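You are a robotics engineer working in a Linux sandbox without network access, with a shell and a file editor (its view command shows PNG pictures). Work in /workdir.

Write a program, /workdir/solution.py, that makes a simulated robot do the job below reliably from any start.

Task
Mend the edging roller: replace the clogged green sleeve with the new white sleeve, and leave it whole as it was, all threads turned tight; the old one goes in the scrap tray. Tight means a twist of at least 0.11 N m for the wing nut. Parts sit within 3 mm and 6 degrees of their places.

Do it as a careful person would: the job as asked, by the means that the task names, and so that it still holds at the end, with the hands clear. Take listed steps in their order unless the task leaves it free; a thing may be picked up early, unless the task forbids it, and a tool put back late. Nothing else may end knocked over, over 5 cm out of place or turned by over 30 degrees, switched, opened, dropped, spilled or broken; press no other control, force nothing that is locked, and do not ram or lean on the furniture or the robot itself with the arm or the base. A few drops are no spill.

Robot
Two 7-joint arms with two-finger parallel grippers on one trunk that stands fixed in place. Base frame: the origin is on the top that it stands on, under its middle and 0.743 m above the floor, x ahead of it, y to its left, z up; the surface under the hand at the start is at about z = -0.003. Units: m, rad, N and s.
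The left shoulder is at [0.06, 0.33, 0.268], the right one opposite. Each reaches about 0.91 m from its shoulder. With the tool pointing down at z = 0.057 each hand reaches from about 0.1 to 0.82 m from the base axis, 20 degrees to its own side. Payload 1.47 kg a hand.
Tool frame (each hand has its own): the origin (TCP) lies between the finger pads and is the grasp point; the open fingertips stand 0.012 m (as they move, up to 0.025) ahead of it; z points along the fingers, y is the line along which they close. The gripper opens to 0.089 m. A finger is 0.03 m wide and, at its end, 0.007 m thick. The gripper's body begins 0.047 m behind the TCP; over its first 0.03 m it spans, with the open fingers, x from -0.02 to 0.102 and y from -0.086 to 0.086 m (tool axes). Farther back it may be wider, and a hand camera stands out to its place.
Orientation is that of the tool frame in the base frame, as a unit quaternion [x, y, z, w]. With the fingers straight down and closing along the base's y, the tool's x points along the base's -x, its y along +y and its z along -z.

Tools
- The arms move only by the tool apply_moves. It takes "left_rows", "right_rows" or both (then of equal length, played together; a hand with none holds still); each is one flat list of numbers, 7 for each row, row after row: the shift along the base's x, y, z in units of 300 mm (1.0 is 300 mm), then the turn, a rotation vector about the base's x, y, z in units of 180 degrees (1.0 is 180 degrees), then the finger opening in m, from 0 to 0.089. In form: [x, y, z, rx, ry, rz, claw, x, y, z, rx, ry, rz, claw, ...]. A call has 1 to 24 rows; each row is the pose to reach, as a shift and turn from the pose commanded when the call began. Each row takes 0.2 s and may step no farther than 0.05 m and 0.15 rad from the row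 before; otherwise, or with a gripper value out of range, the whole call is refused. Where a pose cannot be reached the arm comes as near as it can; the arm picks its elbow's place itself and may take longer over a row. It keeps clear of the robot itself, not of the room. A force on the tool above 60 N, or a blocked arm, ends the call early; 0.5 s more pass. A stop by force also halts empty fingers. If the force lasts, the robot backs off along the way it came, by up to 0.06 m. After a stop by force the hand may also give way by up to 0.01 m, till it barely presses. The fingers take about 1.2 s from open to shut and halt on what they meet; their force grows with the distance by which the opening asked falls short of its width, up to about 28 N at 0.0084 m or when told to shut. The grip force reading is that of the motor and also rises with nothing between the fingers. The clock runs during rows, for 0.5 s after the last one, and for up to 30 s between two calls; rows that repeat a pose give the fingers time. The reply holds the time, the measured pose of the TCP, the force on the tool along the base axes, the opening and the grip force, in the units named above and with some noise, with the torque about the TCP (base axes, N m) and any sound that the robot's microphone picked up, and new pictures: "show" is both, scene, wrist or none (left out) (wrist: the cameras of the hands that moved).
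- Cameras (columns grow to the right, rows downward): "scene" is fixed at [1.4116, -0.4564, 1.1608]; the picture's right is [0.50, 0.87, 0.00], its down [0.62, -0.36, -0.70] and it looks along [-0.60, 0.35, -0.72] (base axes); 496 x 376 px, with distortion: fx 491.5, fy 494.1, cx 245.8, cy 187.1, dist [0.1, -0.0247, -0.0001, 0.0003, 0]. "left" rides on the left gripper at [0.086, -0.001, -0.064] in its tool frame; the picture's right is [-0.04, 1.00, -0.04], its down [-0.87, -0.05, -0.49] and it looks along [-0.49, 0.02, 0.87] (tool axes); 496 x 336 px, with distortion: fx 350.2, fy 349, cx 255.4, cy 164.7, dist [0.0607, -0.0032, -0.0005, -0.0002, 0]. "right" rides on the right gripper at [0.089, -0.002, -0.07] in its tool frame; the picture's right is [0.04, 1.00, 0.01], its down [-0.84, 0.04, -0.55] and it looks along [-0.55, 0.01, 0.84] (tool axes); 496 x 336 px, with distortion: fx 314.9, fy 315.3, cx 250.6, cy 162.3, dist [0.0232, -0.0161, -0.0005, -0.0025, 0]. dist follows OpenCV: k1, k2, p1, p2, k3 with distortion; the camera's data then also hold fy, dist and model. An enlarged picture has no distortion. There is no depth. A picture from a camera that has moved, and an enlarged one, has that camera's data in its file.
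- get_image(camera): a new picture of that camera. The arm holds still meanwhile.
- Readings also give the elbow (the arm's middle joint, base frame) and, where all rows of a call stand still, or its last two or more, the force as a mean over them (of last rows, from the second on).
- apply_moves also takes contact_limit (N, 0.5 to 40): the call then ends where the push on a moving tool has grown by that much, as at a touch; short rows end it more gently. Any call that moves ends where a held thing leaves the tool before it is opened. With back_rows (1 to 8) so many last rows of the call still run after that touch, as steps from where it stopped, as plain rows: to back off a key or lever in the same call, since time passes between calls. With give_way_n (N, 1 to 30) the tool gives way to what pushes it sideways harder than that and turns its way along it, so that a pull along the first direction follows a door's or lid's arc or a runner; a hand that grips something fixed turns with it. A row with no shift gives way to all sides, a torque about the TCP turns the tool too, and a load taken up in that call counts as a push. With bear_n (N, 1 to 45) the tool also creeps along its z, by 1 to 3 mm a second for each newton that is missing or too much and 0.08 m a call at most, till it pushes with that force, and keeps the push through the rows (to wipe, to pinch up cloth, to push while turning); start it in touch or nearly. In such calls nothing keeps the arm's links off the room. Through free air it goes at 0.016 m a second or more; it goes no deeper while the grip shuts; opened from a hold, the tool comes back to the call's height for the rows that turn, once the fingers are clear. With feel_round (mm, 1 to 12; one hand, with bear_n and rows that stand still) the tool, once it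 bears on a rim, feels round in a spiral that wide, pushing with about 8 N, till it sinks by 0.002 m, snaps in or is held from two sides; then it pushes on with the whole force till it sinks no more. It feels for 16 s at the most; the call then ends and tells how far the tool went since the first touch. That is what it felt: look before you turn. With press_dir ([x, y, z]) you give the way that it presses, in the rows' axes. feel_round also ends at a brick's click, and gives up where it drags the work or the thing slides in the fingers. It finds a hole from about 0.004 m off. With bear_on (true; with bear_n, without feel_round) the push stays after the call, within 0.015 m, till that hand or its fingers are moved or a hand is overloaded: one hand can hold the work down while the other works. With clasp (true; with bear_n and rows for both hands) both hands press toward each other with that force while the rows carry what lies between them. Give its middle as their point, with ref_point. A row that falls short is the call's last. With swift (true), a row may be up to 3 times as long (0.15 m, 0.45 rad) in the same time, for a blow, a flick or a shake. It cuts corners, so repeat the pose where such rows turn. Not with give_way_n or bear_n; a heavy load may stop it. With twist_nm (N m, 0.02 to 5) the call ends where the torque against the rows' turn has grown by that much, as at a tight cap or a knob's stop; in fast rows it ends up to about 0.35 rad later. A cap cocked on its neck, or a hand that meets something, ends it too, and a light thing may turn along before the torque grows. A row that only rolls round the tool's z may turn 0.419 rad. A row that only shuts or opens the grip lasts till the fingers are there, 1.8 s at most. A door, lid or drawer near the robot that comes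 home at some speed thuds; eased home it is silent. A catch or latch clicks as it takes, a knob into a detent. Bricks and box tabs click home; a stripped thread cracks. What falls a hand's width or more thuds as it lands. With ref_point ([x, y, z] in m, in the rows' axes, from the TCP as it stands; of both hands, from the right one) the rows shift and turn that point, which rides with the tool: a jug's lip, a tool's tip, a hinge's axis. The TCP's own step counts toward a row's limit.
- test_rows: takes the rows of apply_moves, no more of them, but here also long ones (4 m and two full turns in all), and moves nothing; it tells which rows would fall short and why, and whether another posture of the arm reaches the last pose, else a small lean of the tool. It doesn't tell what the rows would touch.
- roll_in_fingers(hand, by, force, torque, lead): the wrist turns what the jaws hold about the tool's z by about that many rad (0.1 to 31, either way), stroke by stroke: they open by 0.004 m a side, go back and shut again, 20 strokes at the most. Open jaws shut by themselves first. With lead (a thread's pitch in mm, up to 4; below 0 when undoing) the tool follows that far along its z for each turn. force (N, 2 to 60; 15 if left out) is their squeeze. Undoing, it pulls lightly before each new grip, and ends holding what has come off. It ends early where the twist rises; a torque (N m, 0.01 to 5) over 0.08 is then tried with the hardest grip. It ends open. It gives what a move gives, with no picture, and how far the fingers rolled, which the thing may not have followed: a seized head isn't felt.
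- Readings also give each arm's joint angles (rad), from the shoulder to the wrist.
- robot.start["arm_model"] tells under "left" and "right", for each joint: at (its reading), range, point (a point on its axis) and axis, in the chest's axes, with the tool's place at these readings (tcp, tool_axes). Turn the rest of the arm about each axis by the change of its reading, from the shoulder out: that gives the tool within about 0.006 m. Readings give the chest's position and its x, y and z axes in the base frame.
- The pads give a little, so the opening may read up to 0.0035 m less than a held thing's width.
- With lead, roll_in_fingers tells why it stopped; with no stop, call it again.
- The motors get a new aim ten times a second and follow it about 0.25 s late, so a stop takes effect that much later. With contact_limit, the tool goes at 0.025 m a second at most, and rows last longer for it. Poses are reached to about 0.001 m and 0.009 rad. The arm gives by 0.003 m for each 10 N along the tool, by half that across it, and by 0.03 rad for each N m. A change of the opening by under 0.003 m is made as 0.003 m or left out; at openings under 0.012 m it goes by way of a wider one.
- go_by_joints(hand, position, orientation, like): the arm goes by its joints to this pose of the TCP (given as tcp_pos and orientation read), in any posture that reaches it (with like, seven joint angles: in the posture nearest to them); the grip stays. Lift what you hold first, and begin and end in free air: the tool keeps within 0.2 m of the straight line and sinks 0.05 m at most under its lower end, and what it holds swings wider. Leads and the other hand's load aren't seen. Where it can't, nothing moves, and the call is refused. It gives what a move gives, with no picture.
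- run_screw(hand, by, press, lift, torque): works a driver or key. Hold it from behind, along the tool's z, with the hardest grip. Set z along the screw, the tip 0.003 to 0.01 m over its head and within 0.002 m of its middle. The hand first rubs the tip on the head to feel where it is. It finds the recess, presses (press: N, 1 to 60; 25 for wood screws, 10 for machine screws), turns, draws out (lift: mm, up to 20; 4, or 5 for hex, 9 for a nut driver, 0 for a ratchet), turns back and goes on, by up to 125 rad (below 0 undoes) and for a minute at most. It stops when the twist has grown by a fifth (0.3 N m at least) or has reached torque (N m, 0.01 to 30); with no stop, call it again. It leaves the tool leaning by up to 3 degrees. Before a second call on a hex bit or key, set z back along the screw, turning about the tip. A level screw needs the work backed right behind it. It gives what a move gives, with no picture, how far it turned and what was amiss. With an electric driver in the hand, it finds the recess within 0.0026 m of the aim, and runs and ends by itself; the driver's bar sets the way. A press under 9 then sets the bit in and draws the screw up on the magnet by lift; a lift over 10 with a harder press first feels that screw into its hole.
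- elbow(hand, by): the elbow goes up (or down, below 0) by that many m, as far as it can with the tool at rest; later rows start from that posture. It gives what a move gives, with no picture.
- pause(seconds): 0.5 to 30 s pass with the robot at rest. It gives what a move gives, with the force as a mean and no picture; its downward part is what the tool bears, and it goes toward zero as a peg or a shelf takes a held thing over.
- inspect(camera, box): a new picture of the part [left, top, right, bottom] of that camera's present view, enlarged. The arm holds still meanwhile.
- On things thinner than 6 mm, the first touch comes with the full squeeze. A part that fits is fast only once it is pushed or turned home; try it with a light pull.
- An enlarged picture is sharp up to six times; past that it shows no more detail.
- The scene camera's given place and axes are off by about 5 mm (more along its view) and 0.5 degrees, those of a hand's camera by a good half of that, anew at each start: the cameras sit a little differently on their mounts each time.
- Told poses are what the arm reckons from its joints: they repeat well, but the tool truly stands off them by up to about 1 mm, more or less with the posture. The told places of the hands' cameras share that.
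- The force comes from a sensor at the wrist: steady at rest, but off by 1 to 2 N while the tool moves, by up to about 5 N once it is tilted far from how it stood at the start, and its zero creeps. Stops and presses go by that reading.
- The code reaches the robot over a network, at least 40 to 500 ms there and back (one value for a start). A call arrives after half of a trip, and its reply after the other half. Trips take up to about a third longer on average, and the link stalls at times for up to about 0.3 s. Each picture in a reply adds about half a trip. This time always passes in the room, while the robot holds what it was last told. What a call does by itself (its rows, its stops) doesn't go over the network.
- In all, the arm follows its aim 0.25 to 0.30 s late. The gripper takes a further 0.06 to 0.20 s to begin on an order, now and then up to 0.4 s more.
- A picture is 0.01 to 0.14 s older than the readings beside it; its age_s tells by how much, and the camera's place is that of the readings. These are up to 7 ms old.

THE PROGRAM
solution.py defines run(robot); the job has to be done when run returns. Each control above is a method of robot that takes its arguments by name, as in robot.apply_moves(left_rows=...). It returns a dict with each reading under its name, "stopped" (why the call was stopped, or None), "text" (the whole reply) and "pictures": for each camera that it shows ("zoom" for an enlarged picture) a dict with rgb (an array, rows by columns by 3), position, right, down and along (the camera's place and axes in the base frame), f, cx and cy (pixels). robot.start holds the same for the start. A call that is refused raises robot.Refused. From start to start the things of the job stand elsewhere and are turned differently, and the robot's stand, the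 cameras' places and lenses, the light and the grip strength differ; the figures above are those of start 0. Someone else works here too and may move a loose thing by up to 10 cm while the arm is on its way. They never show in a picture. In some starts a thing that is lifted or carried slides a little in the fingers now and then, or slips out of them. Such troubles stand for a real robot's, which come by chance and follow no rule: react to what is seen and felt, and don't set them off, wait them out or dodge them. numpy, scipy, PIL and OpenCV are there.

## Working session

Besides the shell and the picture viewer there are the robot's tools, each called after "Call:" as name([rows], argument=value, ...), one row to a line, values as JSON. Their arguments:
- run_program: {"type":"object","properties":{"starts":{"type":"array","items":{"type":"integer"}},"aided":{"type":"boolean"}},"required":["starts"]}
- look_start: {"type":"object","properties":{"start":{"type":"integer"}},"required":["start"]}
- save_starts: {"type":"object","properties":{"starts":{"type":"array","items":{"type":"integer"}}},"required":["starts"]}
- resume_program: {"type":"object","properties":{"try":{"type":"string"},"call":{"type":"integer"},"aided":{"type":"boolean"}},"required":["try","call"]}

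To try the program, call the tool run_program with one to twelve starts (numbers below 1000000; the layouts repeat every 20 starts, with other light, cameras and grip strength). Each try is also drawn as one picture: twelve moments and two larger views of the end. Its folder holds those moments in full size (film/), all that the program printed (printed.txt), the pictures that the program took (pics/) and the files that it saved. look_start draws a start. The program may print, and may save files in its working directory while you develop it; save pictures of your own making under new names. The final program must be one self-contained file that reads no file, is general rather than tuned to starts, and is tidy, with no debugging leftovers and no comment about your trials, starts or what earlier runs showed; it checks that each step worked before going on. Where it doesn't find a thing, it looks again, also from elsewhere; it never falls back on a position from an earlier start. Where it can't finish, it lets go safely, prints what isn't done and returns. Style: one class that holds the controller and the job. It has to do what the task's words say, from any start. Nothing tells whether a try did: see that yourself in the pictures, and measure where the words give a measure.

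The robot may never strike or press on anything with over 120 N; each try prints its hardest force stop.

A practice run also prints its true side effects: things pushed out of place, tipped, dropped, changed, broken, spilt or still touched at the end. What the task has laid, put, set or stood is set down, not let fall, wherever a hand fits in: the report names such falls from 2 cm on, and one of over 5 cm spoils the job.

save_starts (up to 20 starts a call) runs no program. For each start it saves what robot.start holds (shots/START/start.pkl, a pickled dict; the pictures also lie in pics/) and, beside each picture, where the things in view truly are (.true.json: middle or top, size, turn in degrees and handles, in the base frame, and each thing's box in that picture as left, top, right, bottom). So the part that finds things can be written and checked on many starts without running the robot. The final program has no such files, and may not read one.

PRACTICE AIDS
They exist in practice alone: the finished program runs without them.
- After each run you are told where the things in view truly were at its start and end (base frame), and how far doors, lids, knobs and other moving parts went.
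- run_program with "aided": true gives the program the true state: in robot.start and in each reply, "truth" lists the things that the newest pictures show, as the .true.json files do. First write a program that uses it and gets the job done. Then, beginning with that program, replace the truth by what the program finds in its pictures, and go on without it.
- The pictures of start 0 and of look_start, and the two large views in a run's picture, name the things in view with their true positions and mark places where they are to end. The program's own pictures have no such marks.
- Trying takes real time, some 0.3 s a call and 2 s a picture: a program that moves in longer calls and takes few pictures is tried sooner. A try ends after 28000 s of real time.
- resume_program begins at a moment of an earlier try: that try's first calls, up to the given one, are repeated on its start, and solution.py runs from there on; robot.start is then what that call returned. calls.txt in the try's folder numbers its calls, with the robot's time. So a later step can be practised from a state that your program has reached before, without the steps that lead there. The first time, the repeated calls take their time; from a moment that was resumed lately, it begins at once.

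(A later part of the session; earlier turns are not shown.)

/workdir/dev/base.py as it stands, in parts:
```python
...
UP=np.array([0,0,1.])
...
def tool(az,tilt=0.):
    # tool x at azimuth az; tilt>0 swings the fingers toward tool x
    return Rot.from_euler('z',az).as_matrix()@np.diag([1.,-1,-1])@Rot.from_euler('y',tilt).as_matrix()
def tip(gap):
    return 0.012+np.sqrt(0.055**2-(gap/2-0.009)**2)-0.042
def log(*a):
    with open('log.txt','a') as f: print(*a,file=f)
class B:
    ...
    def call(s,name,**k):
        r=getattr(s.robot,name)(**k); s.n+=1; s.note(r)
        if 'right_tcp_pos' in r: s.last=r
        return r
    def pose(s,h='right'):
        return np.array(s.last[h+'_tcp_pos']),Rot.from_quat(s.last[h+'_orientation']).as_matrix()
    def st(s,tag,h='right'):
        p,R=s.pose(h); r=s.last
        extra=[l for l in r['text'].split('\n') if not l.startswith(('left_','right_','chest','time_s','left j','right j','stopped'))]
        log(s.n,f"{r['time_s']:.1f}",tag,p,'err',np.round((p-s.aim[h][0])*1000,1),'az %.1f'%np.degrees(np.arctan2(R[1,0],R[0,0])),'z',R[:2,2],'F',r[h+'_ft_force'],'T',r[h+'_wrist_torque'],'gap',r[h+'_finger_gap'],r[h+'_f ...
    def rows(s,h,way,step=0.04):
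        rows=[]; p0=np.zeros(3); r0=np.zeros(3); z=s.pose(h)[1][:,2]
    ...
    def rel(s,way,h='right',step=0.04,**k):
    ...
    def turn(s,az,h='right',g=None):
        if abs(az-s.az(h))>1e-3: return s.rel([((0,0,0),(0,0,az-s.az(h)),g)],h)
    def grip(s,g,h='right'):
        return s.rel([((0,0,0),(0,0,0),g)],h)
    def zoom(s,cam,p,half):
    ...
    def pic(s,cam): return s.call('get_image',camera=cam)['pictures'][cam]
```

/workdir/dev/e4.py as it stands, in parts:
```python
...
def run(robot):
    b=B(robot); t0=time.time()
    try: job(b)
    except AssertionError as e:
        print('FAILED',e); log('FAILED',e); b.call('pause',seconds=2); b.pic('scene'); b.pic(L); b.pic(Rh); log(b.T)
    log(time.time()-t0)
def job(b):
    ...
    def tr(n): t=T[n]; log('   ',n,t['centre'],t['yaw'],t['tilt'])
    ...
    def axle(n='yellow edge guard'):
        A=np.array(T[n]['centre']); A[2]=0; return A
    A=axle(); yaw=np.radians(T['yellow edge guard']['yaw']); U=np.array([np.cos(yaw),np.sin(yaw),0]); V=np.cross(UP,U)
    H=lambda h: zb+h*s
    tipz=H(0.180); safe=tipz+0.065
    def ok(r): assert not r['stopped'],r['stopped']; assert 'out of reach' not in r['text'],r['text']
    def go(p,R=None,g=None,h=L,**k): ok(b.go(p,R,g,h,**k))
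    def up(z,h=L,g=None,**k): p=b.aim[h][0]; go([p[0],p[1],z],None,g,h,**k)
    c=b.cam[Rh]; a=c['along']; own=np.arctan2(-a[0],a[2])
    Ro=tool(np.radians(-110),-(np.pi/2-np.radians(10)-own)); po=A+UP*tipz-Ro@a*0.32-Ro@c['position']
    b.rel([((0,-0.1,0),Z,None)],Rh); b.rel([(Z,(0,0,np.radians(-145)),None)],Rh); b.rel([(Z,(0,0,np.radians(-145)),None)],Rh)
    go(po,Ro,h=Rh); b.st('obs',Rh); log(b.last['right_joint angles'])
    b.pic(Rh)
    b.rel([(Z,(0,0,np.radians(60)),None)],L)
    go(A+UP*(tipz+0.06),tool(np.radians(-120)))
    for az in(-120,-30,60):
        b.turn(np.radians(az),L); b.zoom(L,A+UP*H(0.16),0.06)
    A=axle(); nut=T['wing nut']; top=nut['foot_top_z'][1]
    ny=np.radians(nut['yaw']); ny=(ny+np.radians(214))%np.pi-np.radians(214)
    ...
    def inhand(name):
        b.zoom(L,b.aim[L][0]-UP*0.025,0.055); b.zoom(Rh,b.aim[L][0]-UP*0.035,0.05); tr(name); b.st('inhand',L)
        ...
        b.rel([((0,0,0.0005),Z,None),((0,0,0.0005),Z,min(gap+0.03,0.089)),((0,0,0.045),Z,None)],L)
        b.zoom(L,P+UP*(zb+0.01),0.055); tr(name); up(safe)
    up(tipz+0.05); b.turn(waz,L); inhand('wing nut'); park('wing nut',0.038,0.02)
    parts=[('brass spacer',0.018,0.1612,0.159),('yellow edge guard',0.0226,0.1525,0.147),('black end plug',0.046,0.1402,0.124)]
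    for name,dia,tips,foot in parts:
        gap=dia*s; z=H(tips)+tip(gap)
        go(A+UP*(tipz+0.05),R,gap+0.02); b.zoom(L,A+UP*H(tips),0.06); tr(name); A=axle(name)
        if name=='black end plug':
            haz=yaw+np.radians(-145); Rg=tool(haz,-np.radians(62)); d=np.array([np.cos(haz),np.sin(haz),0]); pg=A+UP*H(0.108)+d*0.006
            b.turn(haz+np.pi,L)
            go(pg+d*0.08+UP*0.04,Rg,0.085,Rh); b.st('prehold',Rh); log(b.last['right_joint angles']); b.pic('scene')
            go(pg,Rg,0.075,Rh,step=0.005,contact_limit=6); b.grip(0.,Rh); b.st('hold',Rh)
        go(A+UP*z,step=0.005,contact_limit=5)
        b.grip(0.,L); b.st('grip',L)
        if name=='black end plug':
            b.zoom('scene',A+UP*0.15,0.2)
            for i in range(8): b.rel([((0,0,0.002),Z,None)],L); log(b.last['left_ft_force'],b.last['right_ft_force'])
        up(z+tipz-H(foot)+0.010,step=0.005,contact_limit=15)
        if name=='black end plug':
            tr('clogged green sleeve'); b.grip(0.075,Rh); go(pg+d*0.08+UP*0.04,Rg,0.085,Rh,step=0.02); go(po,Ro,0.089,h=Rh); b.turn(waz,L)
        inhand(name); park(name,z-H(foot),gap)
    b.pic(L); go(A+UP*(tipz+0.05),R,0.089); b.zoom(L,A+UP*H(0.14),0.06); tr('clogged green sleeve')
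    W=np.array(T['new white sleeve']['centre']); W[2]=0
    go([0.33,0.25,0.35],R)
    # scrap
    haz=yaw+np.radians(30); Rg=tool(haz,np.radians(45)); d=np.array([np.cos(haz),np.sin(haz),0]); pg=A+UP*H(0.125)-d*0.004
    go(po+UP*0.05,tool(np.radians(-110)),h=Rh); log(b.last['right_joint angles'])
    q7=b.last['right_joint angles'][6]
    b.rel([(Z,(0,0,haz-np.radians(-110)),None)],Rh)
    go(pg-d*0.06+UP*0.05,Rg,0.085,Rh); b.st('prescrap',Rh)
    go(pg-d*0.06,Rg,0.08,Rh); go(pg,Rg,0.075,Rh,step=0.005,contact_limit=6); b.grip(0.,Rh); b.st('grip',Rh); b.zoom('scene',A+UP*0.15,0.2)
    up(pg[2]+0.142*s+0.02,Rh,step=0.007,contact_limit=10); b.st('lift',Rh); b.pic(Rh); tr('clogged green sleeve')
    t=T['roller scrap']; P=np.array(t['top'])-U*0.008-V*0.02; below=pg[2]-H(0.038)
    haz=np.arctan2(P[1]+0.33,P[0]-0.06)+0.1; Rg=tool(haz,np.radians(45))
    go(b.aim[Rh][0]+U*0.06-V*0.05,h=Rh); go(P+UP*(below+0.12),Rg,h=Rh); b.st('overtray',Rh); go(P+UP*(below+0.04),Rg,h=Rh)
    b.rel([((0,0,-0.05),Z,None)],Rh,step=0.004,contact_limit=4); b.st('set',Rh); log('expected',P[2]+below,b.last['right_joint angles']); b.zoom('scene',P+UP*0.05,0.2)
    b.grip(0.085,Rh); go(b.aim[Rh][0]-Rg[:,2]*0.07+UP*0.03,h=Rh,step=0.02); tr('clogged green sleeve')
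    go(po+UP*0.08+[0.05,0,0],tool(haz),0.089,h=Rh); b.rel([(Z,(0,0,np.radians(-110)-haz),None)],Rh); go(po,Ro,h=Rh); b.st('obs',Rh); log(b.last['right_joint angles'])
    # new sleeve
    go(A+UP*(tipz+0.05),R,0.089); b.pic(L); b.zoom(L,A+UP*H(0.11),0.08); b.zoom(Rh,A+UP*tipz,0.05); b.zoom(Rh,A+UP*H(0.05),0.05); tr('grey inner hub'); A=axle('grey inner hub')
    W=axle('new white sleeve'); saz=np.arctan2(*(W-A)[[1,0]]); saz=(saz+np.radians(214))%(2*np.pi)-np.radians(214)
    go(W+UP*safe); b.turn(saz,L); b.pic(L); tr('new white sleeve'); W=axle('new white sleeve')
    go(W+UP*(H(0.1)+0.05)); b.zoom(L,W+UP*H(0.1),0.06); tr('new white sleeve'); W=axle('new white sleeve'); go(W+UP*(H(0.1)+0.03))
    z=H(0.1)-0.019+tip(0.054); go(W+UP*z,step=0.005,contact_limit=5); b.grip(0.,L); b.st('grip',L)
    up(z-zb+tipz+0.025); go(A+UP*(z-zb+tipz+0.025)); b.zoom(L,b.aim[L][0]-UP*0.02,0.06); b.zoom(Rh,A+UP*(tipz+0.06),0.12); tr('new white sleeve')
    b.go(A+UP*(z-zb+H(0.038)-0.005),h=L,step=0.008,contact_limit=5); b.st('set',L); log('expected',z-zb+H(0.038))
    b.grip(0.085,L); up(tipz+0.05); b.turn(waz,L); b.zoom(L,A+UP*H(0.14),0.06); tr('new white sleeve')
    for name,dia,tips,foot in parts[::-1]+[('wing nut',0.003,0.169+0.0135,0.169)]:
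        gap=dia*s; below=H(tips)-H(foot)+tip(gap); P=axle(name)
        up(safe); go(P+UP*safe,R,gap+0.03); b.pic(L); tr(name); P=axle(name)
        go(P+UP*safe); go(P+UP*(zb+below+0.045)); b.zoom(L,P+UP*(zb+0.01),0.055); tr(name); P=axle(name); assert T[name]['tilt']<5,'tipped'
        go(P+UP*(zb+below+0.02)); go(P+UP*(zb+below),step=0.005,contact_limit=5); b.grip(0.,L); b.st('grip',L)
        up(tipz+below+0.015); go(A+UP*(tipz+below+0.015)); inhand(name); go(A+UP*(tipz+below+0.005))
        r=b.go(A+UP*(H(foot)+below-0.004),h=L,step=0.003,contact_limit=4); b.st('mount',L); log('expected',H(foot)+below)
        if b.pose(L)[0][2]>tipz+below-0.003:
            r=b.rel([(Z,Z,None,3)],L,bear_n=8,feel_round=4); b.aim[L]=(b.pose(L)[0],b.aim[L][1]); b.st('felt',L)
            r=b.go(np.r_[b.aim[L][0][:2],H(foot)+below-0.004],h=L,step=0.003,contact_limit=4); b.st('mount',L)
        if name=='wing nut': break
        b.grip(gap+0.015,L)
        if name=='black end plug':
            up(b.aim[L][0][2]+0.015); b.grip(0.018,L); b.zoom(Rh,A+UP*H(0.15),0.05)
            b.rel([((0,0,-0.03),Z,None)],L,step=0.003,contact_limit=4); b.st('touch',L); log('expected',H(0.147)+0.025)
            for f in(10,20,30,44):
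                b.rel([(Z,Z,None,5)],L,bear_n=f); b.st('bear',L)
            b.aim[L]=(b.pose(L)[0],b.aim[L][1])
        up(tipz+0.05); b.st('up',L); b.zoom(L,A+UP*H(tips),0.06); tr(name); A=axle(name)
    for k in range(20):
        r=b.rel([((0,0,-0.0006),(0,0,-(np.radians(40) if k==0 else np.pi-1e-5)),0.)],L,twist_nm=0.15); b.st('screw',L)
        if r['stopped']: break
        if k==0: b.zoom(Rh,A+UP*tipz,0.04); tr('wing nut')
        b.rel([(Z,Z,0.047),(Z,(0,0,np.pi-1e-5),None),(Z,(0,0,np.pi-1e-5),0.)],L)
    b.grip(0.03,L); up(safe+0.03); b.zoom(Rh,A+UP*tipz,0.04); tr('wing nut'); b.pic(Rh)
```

View /workdir/tmp/m.png

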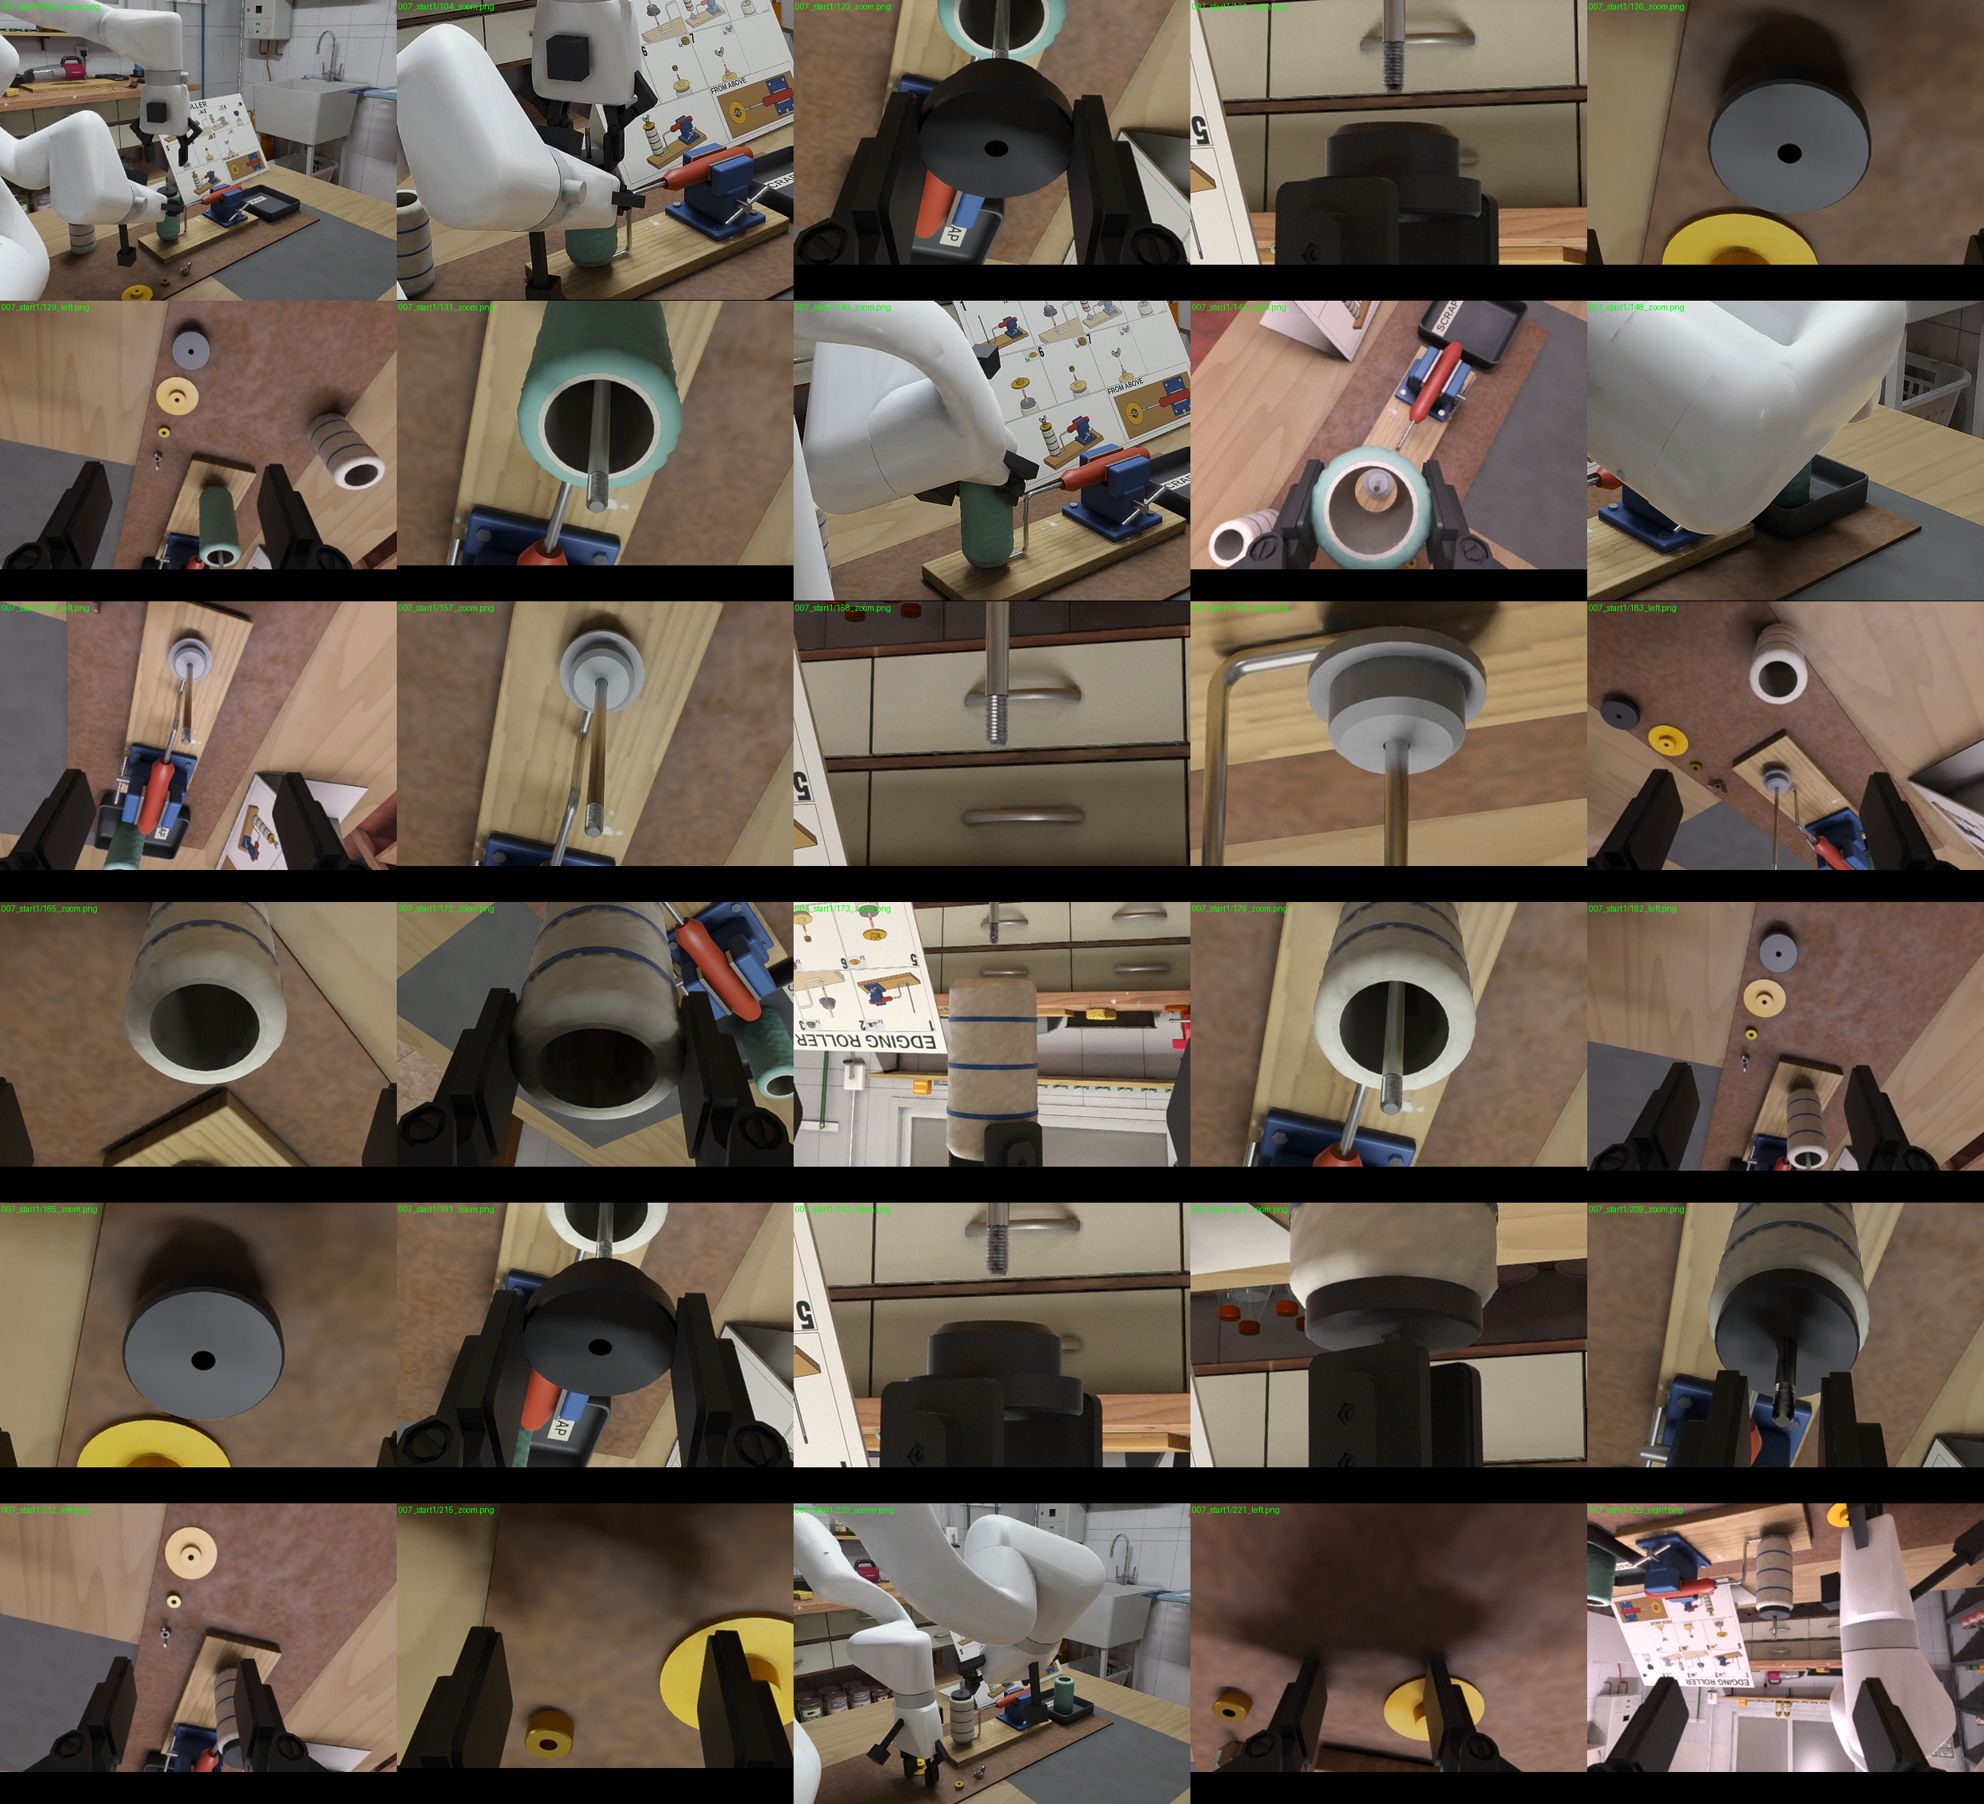

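```bash
cd /workdir
python3 - <<'EOF'
s=open('dev/e4.py').read()
s=s.replace("haz=yaw+np.radians(-145); Rg=tool(haz,-np.radians(62))","haz=yaw+np.radians(-110); Rg=tool(haz,-np.radians(55))").replace("pg=A+UP*H(0.108)+d*0.006","pg=A+UP*H(0.112)+d*0.008")
s=s.replace("b.turn(haz+np.pi,L)","b.turn(haz+np.pi,L)")
s=s.replace("Ro=tool(np.radians(-110)","Ro=tool(np.radians(-95)").replace("a*0.32","a*0.45").replace("np.radians(-145)),None)],Rh)","np.radians(-137.5)),None)],Rh)")
s=s.replace("tool(np.radians(-110)),h=Rh)","tool(np.radians(-95)),h=Rh)").replace("haz-np.radians(-110)","haz-np.radians(-95)").replace("np.radians(-110)-haz","np.radians(-95)-haz")
s=s.replace("for f in(10,20,30,44):","for f in(8,):").replace("""            b.aim[L]=(b.pose(L)[0],b.aim[L][1])
        up(tipz""","""            b.rel([((0,0,0.02),Z,None)],L); b.aim[L]=b.pose(L)
        up(tipz""")
s=s.replace("""        b.grip(gap+0.015,L)
""","""        b.rel([((0,0,0.001),Z,gap+0.015),((0,0,0.001),Z,gap+0.015),((0,0,0.004),Z,None)],L); b.aim[L]=b.pose(L)
""")
s=s.replace("""        go(P+UP*safe); go(P+UP*(zb+below+0.045)); b.zoom(L,P+UP*(zb+0.01),0.055); tr(name); P=axle(name); assert T[name]['tilt']<5,'tipped'
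""","""        for i in range(5):
            paz=waz if name!='wing nut' else (np.radians(T[name]['yaw'])+np.radians(214))%np.pi-np.radians(214)
            go(P+UP*safe); b.turn(paz,L); go(P+UP*(zb+below+0.045),tool(paz)); b.zoom(L,P+UP*(zb+0.01),0.055); tr(name); Q=axle(name); assert T[name]['tilt']<5,'tipped'
            if np.linalg.norm(Q-P)<0.002:
                go(P+UP*(zb+below+0.02)); r=b.go(P+UP*(zb+below),h=L,step=0.005,contact_limit=5); b.zoom(L,P+UP*(zb+0.01),0.055)
                if not r['stopped'] and np.linalg.norm(axle(name)-P)<0.002: break
            log('MOVED'); up(safe); b.pic(L); b.pic('scene'); tr(name); P=axle(name)
""")
s=s.replace("go(P+UP*(zb+below+0.02)); go(P+UP*(zb+below),step=0.005,contact_limit=5); b.grip(0.,L); b.st('grip',L)","b.grip(0.,L); b.st('grip',L)")
s=s.replace("up(tipz+below+0.015); go(A+UP*(tipz+below+0.015)); inhand(name)","up(tipz+below+0.015); b.turn(np.radians(-10) if name=='wing nut' else waz,L); go(A+UP*(tipz+below+0.015)); inhand(name)")
s=s.replace("(np.radians(40) if k==0 else np.pi-1e-5)","(np.pi-1e-5)")
s=s.replace("""    go(W+UP*(H(0.1)+0.05)); b.zoom(L,W+UP*H(0.1),0.06); tr('new white sleeve'); W=axle('new white sleeve'); go(W+UP*(H(0.1)+0.03))
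    z=H(0.1)-0.019+tip(0.054); go(W+UP*z,step=0.005,contact_limit=5); b.grip(0.,L); b.st('grip',L)
""","""    z=H(0.1)-0.019+tip(0.054); name='new white sleeve'
    for i in range(5):
        go(W+UP*safe); go(W+UP*(H(0.1)+0.05)); b.zoom(L,W+UP*H(0.1),0.06); tr(name)
        if np.linalg.norm(axle(name)-W)<0.002:
            go(W+UP*(H(0.1)+0.03)); r=b.go(W+UP*z,h=L,step=0.005,contact_limit=5); b.zoom(L,W+UP*H(0.1),0.06)
            if not r['stopped'] and np.linalg.norm(axle(name)-W)<0.002: break
        log('MOVED'); up(safe); b.pic(L); b.pic('scene'); tr(name); W=axle(name)
    b.grip(0.,L); b.st('grip',L)
""")
s=s.replace("saz=(saz+np.radians(214))%(2*np.pi)-np.radians(214)","saz=min(saz,np.radians(95)) if saz<np.radians(135) else np.radians(-185)")
s=s.replace("assert 'out of reach' not in r['text'],r['text']","assert 'out of reach' not in r['text'],[l for l in r['text'].split('\\n') if 'reach' in l]")
s=s.replace("b.zoom('scene',A+UP*0.15,0.2)","pass").replace("b.zoom('scene',P+UP*0.05,0.2)","b.pic(Rh)").replace("; b.pic('scene')\n            go(pg","\n            go(pg")
s=s.replace("log(b.T)","[log('   ',t['name'],t.get('centre'),t['yaw'],t.get('tilt')) for t in b.T.values()]")
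open('dev/e4.py','w').write(s)
s=open('dev/base.py').read()
s=s.replace("""        if 'right_tcp_pos' in r: s.last=r
""","""        if 'right_tcp_pos' in r: s.last=r
        for l in r['text'].split('\\n'):
            if name=='apply_moves' and not l.startswith(('left_','right_','chest','time_s','left j','right j')) and 'changed by as much' not in l: log('NOTE',s.n,l)
        if name in('inspect','get_image'):
            c=dict(list(r['pictures'].values())[0]); c.pop('rgb')
            s.recs.append(dict(n=s.n,cam=k['camera'],kind=name,pic=c,read={a:v for a,v in s.last.items() if a.startswith(('left_','right_'))},truth=dict(s.T)))
            pickle.dump(s.recs,open('recs.pkl','wb'))
""").replace("s.n=0","s.n=0; s.recs=[]")
open('dev/base.py','w').write(s)
EOF
cat dev/base.py dev/e4.py > solution.py; python3 -m py_compile solution.py
```

```text
(no output)
```

Call:
run_program(starts=[0,2,3,4,5,6,7,8], aided=true)

```text
start 0: the program ran to its end; ended at 406 s after 252 calls; force stops 0; side effects: none; picture: runs/008_start0/film.png
truly, at the start (base frame, m): new white sleeve middle [0.406, 0.105, 0.056], turned 150.0 degrees; yellow edge guard middle [0.438, -0.009, 0.166], turned -4.0 degrees; brass spacer middle [0.438, -0.009, 0.178], turned -4.0 degrees; wing nut middle [0.438, -0.009, 0.196], turned 153.0 degrees; clogged green sleeve middle [0.438, -0.009, 0.097], turned -4.0 degrees; roller scrap top [0.781, -0.034, 0.007], turned -4.0 degrees; repair board middle [0.476, -0.012, 0.0], turned -4.0 degrees
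truly, at the end (base frame, m): new white sleeve middle [0.438, -0.007, 0.097], turned 149.0 degrees; grey inner hub middle [0.437, -0.007, 0.049], turned -6.0 degrees; black end plug middle [0.438, -0.007, 0.148], turned 118.0 degrees; yellow edge guard middle [0.437, -0.007, 0.166], turned -4.0 degrees; brass spacer middle [0.438, -0.007, 0.178], turned -4.0 degrees; wing nut middle [0.438, -0.007, 0.194], turned 135.0 degrees; clogged green sleeve middle [0.776, -0.052, 0.06], turned -3.0 degrees; roller scrap top [0.782, -0.034, 0.007], turned -4.0 degrees; clamped roller frame middle [0.544, -0.017, 0.099], turned -5.0 degrees; repair board middle [0.476, -0.012, 0.0], turned -4.0 degrees; scrap tray middle [0.782, -0.034, 0.018], turned -4.0 degrees

start 2: the program ran to its end; ended at 241 s after 129 calls; force stops 0; side effects: none; picture: runs/008_start2/film.png
truly, at the start (base frame, m): new white sleeve middle [0.273, 0.141, 0.055], turned 131.0 degrees; black end plug middle [0.381, 0.025, 0.14], turned 5.0 degrees; yellow edge guard middle [0.381, 0.025, 0.157], turned 5.0 degrees; brass spacer middle [0.381, 0.025, 0.168], turned 5.0 degrees; wing nut middle [0.381, 0.025, 0.183], turned 5.0 degrees; clogged green sleeve middle [0.381, 0.025, 0.093], turned 5.0 degrees; roller scrap top [0.706, 0.056, 0.01], turned 5.0 degrees; clamped roller frame middle [0.48, 0.035, 0.095], turned 5.0 degrees; repair board middle [0.415, 0.029, 0.003], turned 5.0 degrees
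truly, at the end (base frame, m): new white sleeve middle [0.273, 0.141, 0.055], turned 131.0 degrees; grey inner hub middle [0.381, 0.025, 0.048], turned 5.0 degrees; black end plug middle [0.181, -0.093, 0.017], turned 120.0 degrees; yellow edge guard middle [0.25, -0.087, 0.012], turned 6.0 degrees; brass spacer middle [0.31, -0.087, 0.01], turned 6.0 degrees; wing nut middle [0.36, -0.082, 0.016], turned 10.0 degrees; clogged green sleeve middle [0.703, 0.038, 0.059], turned 6.0 degrees; roller scrap top [0.706, 0.056, 0.01], turned 5.0 degrees; clamped roller frame middle [0.48, 0.034, 0.095], turned 6.0 degrees; repair board middle [0.415, 0.029, 0.003], turned 5.0 degrees
FAILED ['right hand out of reach, approached as far as the arm can: row 11 (row 11: joint 6, 7 at its end (1 is at the shoulder); short by 0.01 m and 0.017 rad)']

start 3: the program ran to its end; ended at 492 s after 255 calls; force stops 0; side effects: none; picture: runs/008_start3/film.png
truly, at the start (base frame, m): new white sleeve middle [0.294, 0.042, 0.044], turned -135.0 degrees; yellow edge guard middle [0.428, 0.029, 0.141], turned 3.0 degrees; brass spacer middle [0.428, 0.029, 0.151], turned 3.0 degrees; wing nut middle [0.428, 0.029, 0.165], turned 3.0 degrees; clogged green sleeve middle [0.428, 0.029, 0.079], turned 3.0 degrees; roller scrap top [0.749, 0.044, 0.001], turned 3.0 degrees; repair board middle [0.457, 0.03, -0.006], turned 3.0 degrees; clamped roller frame middle [0.522, 0.033, 0.081], turned 3.0 degrees
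truly, at the end (base frame, m): new white sleeve middle [0.427, 0.03, 0.079], turned -135.0 degrees; grey inner hub middle [0.427, 0.03, 0.037], turned 3.0 degrees; black end plug middle [0.427, 0.03, 0.124], turned 117.0 degrees; yellow edge guard middle [0.427, 0.03, 0.141], turned 7.0 degrees; brass spacer middle [0.427, 0.03, 0.15], turned 2.0 degrees; wing nut middle [0.427, 0.03, 0.165], turned 35.0 degrees; clogged green sleeve middle [0.746, 0.028, 0.048], turned 3.0 degrees; roller scrap top [0.749, 0.044, 0.001], turned 3.0 degrees; clamped roller frame middle [0.521, 0.033, 0.081], turned 2.0 degrees; repair board middle [0.457, 0.031, -0.006], turned 3.0 degrees; scrap tray middle [0.749, 0.044, 0.012], turned 3.0 degrees

start 4: the program ran to its end; ended at 481 s after 261 calls; force stops 0; side effects: none; picture: runs/008_start4/film.png
truly, at the start (base frame, m): new white sleeve middle [0.38, 0.166, 0.052], turned -70.0 degrees; black end plug middle [0.45, 0.044, 0.131], turned 1.0 degrees; yellow edge guard middle [0.45, 0.044, 0.147], turned 1.0 degrees; brass spacer middle [0.45, 0.044, 0.157], turned 1.0 degrees; wing nut middle [0.45, 0.044, 0.173], turned 50.0 degrees; clogged green sleeve middle [0.45, 0.044, 0.087], turned 1.0 degrees; roller scrap top [0.767, 0.05, 0.009], turned 1.0 degrees; clamped roller frame middle [0.543, 0.045, 0.089], turned 1.0 degrees; repair board middle [0.478, 0.044, 0.002], turned 1.0 degrees
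truly, at the end (base frame, m): new white sleeve middle [0.45, 0.046, 0.087], turned -78.0 degrees; grey inner hub middle [0.45, 0.046, 0.045], turned 6.0 degrees; black end plug middle [0.45, 0.046, 0.132], turned 108.0 degrees; yellow edge guard middle [0.45, 0.046, 0.148], turned -13.0 degrees; brass spacer middle [0.45, 0.046, 0.158], turned -22.0 degrees; wing nut middle [0.45, 0.046, 0.172], turned -49.0 degrees; clogged green sleeve middle [0.761, 0.033, 0.056], turned 4.0 degrees; roller scrap top [0.766, 0.05, 0.009], turned 1.0 degrees; clamped roller frame middle [0.543, 0.046, 0.089], turned 0.0 degrees; repair board middle [0.477, 0.045, 0.002], turned 1.0 degrees; scrap tray middle [0.766, 0.05, 0.02], turned 1.0 degrees

start 5: the program ran to its end; ended at 222 s after 117 calls; force stops 0; side effects: none; picture: runs/008_start5/film.png
truly, at the start (base frame, m): new white sleeve middle [0.252, 0.027, 0.051], turned -175.0 degrees; black end plug middle [0.413, -0.002, 0.132], turned 2.0 degrees; yellow edge guard middle [0.413, -0.002, 0.149], turned 2.0 degrees; brass spacer middle [0.413, -0.002, 0.159], turned 2.0 degrees; wing nut middle [0.413, -0.002, 0.175], turned 180.0 degrees; clogged green sleeve middle [0.413, -0.002, 0.087], turned 2.0 degrees; roller scrap top [0.743, 0.009, 0.008], turned 2.0 degrees; repair board middle [0.439, -0.001, 0.001], turned 2.0 degrees; clamped roller frame middle [0.507, 0.001, 0.089], turned 2.0 degrees
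truly, at the end (base frame, m): new white sleeve middle [0.252, 0.027, 0.051], turned -175.0 degrees; grey inner hub middle [0.413, -0.002, 0.045], turned 2.0 degrees; black end plug middle [0.207, -0.109, 0.015], turned 119.0 degrees; yellow edge guard middle [0.277, -0.107, 0.01], turned 3.0 degrees; brass spacer middle [0.337, -0.11, 0.008], turned 5.0 degrees; wing nut middle [0.387, -0.107, 0.014], turned -170.0 degrees; clogged green sleeve middle [0.739, -0.01, 0.056], turned 1.0 degrees; roller scrap top [0.743, 0.008, 0.008], turned 2.0 degrees; repair board middle [0.439, -0.001, 0.001], turned 2.0 degrees
FAILED ['right hand out of reach, approached as far as the arm can: row 12 (row 12: joint 6, 7 at its end (1 is at the shoulder); short by 0.004 m and 0.017 rad)']

start 6: the program ran to its end; ended at 445 s after 261 calls; force stops 0; side effects: none; picture: runs/008_start6/film.png
truly, at the start (base frame, m): new white sleeve middle [0.352, 0.025, 0.055], turned -31.0 degrees; grey inner hub middle [0.488, -0.016, 0.048], turned -2.0 degrees; black end plug middle [0.488, -0.016, 0.141], turned -2.0 degrees; yellow edge guard middle [0.488, -0.016, 0.159], turned -2.0 degrees; brass spacer middle [0.488, -0.016, 0.17], turned -2.0 degrees; wing nut middle [0.488, -0.016, 0.188], turned 51.0 degrees; clogged green sleeve middle [0.488, -0.016, 0.093], turned -2.0 degrees; roller scrap top [0.826, -0.025, 0.008], turned -2.0 degrees; repair board middle [0.521, -0.016, 0.001], turned -2.0 degrees
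truly, at the end (base frame, m): new white sleeve middle [0.488, -0.016, 0.093], turned -31.0 degrees; grey inner hub middle [0.488, -0.016, 0.048], turned -2.0 degrees; black end plug middle [0.488, -0.016, 0.141], turned 113.0 degrees; yellow edge guard middle [0.488, -0.016, 0.159], turned -1.0 degrees; brass spacer middle [0.488, -0.016, 0.17], turned -1.0 degrees; wing nut middle [0.488, -0.016, 0.186], turned 10.0 degrees; clogged green sleeve middle [0.823, -0.043, 0.059], turned -4.0 degrees; roller scrap top [0.826, -0.026, 0.008], turned -2.0 degrees; clamped roller frame middle [0.59, -0.019, 0.095], turned -2.0 degrees; repair board middle [0.521, -0.017, 0.001], turned -2.0 degrees; scrap tray middle [0.826, -0.026, 0.019], turned -2.0 degrees

start 7: the program ran to its end; ended at 204 s after 115 calls; force stops 0; side effects: roller old is still touched; picture: runs/008_start7/film.png
truly, at the start (base frame, m): new white sleeve middle [0.329, 0.144, 0.044], turned 171.0 degrees; grey inner hub middle [0.48, 0.028, 0.037], turned 4.0 degrees; black end plug middle [0.48, 0.028, 0.125], turned 4.0 degrees; yellow edge guard middle [0.48, 0.028, 0.142], turned 4.0 degrees; brass spacer middle [0.48, 0.028, 0.152], turned 4.0 degrees; wing nut middle [0.48, 0.028, 0.168], turned -18.0 degrees; clogged green sleeve middle [0.48, 0.028, 0.08], turned 4.0 degrees; roller scrap top [0.811, 0.049, 0.0], turned 4.0 degrees; repair board middle [0.507, 0.029, -0.007], turned 4.0 degrees; clamped roller frame middle [0.575, 0.034, 0.082], turned 4.0 degrees
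truly, at the end (base frame, m): new white sleeve middle [0.329, 0.144, 0.044], turned 171.0 degrees; grey inner hub middle [0.48, 0.028, 0.037], turned 4.0 degrees; black end plug middle [0.278, -0.086, 0.007], turned 119.0 degrees; yellow edge guard middle [0.348, -0.082, 0.002], turned 4.0 degrees; brass spacer middle [0.408, -0.083, 0.0], turned 4.0 degrees; wing nut middle [0.457, -0.079, 0.006], turned 10.0 degrees; clogged green sleeve middle [0.723, 0.016, 0.19], turned 1.0 degrees; roller scrap top [0.811, 0.049, 0.0], turned 4.0 degrees; clamped roller frame middle [0.575, 0.034, 0.082], turned 4.0 degrees; scrap tray middle [0.811, 0.049, 0.012], turned 4.0 degrees; repair board middle [0.507, 0.029, -0.007], turned 4.0 degrees; leaflet middle [0.837, 0.328, 0.123], turned 3.0 degrees
FAILED ['right hand out of reach, approached as far as the arm can: row 5 (row 5: the arm is stretched; short by 0.01 m and 0.0 rad)']

start 8: the program ran to its end; ended at 451 s after 252 calls; force stops 0; side effects: none; picture: runs/008_start8/film.png
truly, at the start (base frame, m): new white sleeve middle [0.357, 0.114, 0.055], turned -15.0 degrees; black end plug middle [0.429, 0.018, 0.144], turned 2.0 degrees; yellow edge guard middle [0.429, 0.018, 0.163], turned 2.0 degrees; brass spacer middle [0.429, 0.018, 0.174], turned 2.0 degrees; wing nut middle [0.429, 0.018, 0.191], turned 22.0 degrees; clogged green sleeve middle [0.429, 0.018, 0.094], turned 2.0 degrees; roller scrap top [0.763, 0.031, 0.006], turned 2.0 degrees
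truly, at the end (base frame, m): new white sleeve middle [0.428, 0.019, 0.094], turned -15.0 degrees; grey inner hub middle [0.429, 0.019, 0.047], turned 2.0 degrees; black end plug middle [0.428, 0.019, 0.144], turned 122.0 degrees; yellow edge guard middle [0.428, 0.019, 0.163], turned 4.0 degrees; brass spacer middle [0.428, 0.018, 0.174], turned 2.0 degrees; wing nut middle [0.428, 0.019, 0.19], turned 10.0 degrees; clogged green sleeve middle [0.76, 0.013, 0.058], turned 2.0 degrees; roller scrap top [0.763, 0.031, 0.006], turned 2.0 degrees; clamped roller frame middle [0.533, 0.022, 0.097], turned 2.0 degrees; repair board middle [0.467, 0.019, -0.001], turned 2.0 degrees; scrap tray middle [0.763, 0.031, 0.017], turned 2.0 degrees
```

```bash
cd /workdir; for d in runs/008_start*; do echo == $d $(tail -1 $d/log.txt) undo $(grep -c '^undo' $d/log.txt) screw $(grep -c ' screw ' $d/log.txt) felt $(grep -c ' felt ' $d/log.txt); grep -A1 -E "MOVED" $d/log.txt | grep -v -- '^--' | cut -c1-150; grep NOTE $d/log.txt | cut -d' ' -f3- | cut -c1-170 | grep -v "out of reach" | grep -v "went since" | sort | uniq -c; grep -E "^    .* [1-9][0-9]*$" $d/log.txt; done; grep -E "screw|mount|felt|wing nut|expected" runs/008_start4/log.txt | tail -22 | sed -E 's/ z \[[^]]*\]//; s/ +/ /g' | cut -c1-150
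```

```text
== runs/008_start0 684.4032094478607 undo 9 screw 12 felt 0
      1 stopped in row 4 (left hand): the torque grew by the amount asked; the commanded pose is now the measured one
== runs/008_start2 400.36598563194275 undo 13 screw 0 felt 0
    black end plug [0.381, 0.025, 0.205] 121.0 1
== runs/008_start3 864.4949126243591 undo 11 screw 11 felt 1
      1 stopped in row 3 (left hand): it sank and bears again, or is held from two sides; the commanded pose is now the measured one
      1 stopped in row 8 (left hand): the torque grew by the amount asked; the commanded pose is now the measured one
== runs/008_start4 933.8184616565704 undo 11 screw 14 felt 1
      1 stopped in row 3 (left hand): it sank and bears again, or is held from two sides; the commanded pose is now the measured one
      1 stopped in row 4 (left hand): the torque grew by the amount asked; the commanded pose is now the measured one
    clogged green sleeve [0.449, 0.044, 0.238] 2.0 1
    black end plug [0.449, 0.044, 0.141] 120.0 1
== runs/008_start5 321.5130934715271 undo 7 screw 0 felt 0
    yellow edge guard [0.413, -0.002, 0.191] 1.0 2
    clogged green sleeve [0.413, -0.002, 0.242] 2.0 1
== runs/008_start6 781.1610090732574 undo 10 screw 14 felt 2
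      2 stopped in row 3 (left hand): it sank and bears again, or is held from two sides; the commanded pose is now the measured one
      1 stopped in row 8 (left hand): the torque grew by the amount asked; the commanded pose is now the measured one
    black end plug [0.488, -0.016, 0.151] 114.0 2
== runs/008_start7 340.67210483551025 undo 9 screw 0 felt 0
== runs/008_start8 720.2293813228607 undo 8 screw 10 felt 0
MOVED
    black end plug [0.204, -0.024, 0.014] 122.0 0
      1 stopped in row 8 (left hand): the torque grew by the amount asked; the commanded pose is now the measured one
 wing nut [0.449, 0.044, 0.197] 170.0 0
227 372.8 mount [0.4497 0.0442 0.2075] err [0.7 0.2 0. ] az -10.2 F [-0.2, 0.3, 0.2] T [-0.05, -0.01, -0.02] gap 0.0029 24.8 q7 0.482 stopped in row 5
expected 0.19893566698510556
228 381.9 felt [0.4489 0.044 0.205 ] err [0. 0. 0.] az -10.2 F [-2.4, 1.1, 0.5] T [0.06, 0.04, -0.01] gap 0.0029 24.9 q7 0.485 stopped in row 3 (left 
229 383.1 mount [0.4489 0.0439 0.205 ] err [ 0. -0.1 0. ] az -10.2 F [-0.4, 0.1, -0.3] T [0.01, -0.02, -0.01] gap 0.0029 25.7 q7 0.485 stopped in row 
230 385.4 screw [0.4489 0.0437 0.2046] err [ 0. -0.3 0.2] az 169.9 F [-3.5, 1.9, 0.6] T [-0.04, -0.06, 0.02] gap 0.0029 25.4 q7 -2.635 
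 wing nut [0.449, 0.044, 0.177] -10.0 0
233 393.0 screw [0.4478 0.0437 0.2037] err [-1.1 -0.3 -0.1] az 169.6 F [-6.1, 1.4, 1.3] T [0.0, -0.02, 0.01] gap 0.0029 24.9 q7 -2.649 
235 400.4 screw [0.4483 0.0437 0.2032] err [-0.6 -0.3 -0. ] az 169.7 F [-4.0, 1.3, 0.6] T [-0.04, -0.08, 0.02] gap 0.0032 25.8 q7 -2.648 
237 407.3 screw [0.4485 0.0439 0.2031] err [-0.4 -0.1 0.5] az 169.7 F [-4.0, 2.2, 2.2] T [-0.03, -0.02, 0.02] gap 0.0029 25.2 q7 -2.648 
239 415.0 screw [0.4487 0.044 0.2021] err [-0.2 0. 0.1] az 169.4 F [-2.8, 1.7, 0.6] T [0.02, 0.03, 0.01] gap 0.0029 24.6 q7 -2.66 
241 421.8 screw [0.4486 0.0441 0.2012] err [-0.3 0.1 -0.2] az 169.7 F [-3.3, 1.4, 0.7] T [-0.01, -0.05, 0.01] gap 0.0029 25.0 q7 -2.655 
243 429.1 screw [0.4485 0.0439 0.2007] err [-0.4 -0.1 -0.1] az 169.6 F [-3.5, 2.0, 1.0] T [-0.08, -0.07, 0.01] gap 0.0029 25.0 q7 -2.655 
245 435.9 screw [0.4484 0.0438 0.2005] err [-0.5 -0.2 0.3] az 169.7 F [-3.8, 1.9, 0.5] T [-0.07, -0.14, 0.01] gap 0.0029 25.3 q7 -2.651 
247 442.9 screw [0.4486 0.0438 0.1995] err [-0.3 -0.2 -0.1] az 169.8 F [-3.3, 2.5, 0.6] T [-0.06, -0.08, 0.01] gap 0.0032 25.4 q7 -2.651 
249 450.0 screw [0.4486 0.0438 0.1991] err [-0.3 -0.2 0.1] az 169.8 F [-3.5, 2.1, 0.9] T [-0.03, -0.1, 0.01] gap 0.0029 25.1 q7 -2.649 
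251 457.1 screw [0.4487 0.0437 0.1987] err [-0.2 -0.3 0.3] az 169.6 F [-3.5, 2.1, 0.7] T [-0.02, -0.08, 0.02] gap 0.0029 25.4 q7 -2.655 
253 464.3 screw [0.4487 0.0437 0.1982] err [-0.2 -0.3 0.4] az 169.4 F [-3.5, 2.1, 1.0] T [-0.06, -0.06, 0.02] gap 0.0029 25.0 q7 -2.658 
255 472.1 screw [0.449 0.0437 0.1976] err [ 0.1 -0.3 0.4] az 169.7 F [-3.1, 2.2, 1.0] T [-0.06, -0.07, 0.02] gap 0.0029 25.6 q7 -2.651 
NOTE 257 stopped in row 4 (left hand): the torque grew by the amount asked; the commanded pose is now the measured one
257 478.1 screw [0.4509 0.0444 0.1973] err [2. 0.4 0. ] az -49.8 F [2.1, 1.2, -0.3] T [-0.05, -0.06, 0.41] gap 0.0032 25.8 q7 -0.216 stopped in row 4 
 wing nut [0.45, 0.046, 0.172] -49.0 0
```

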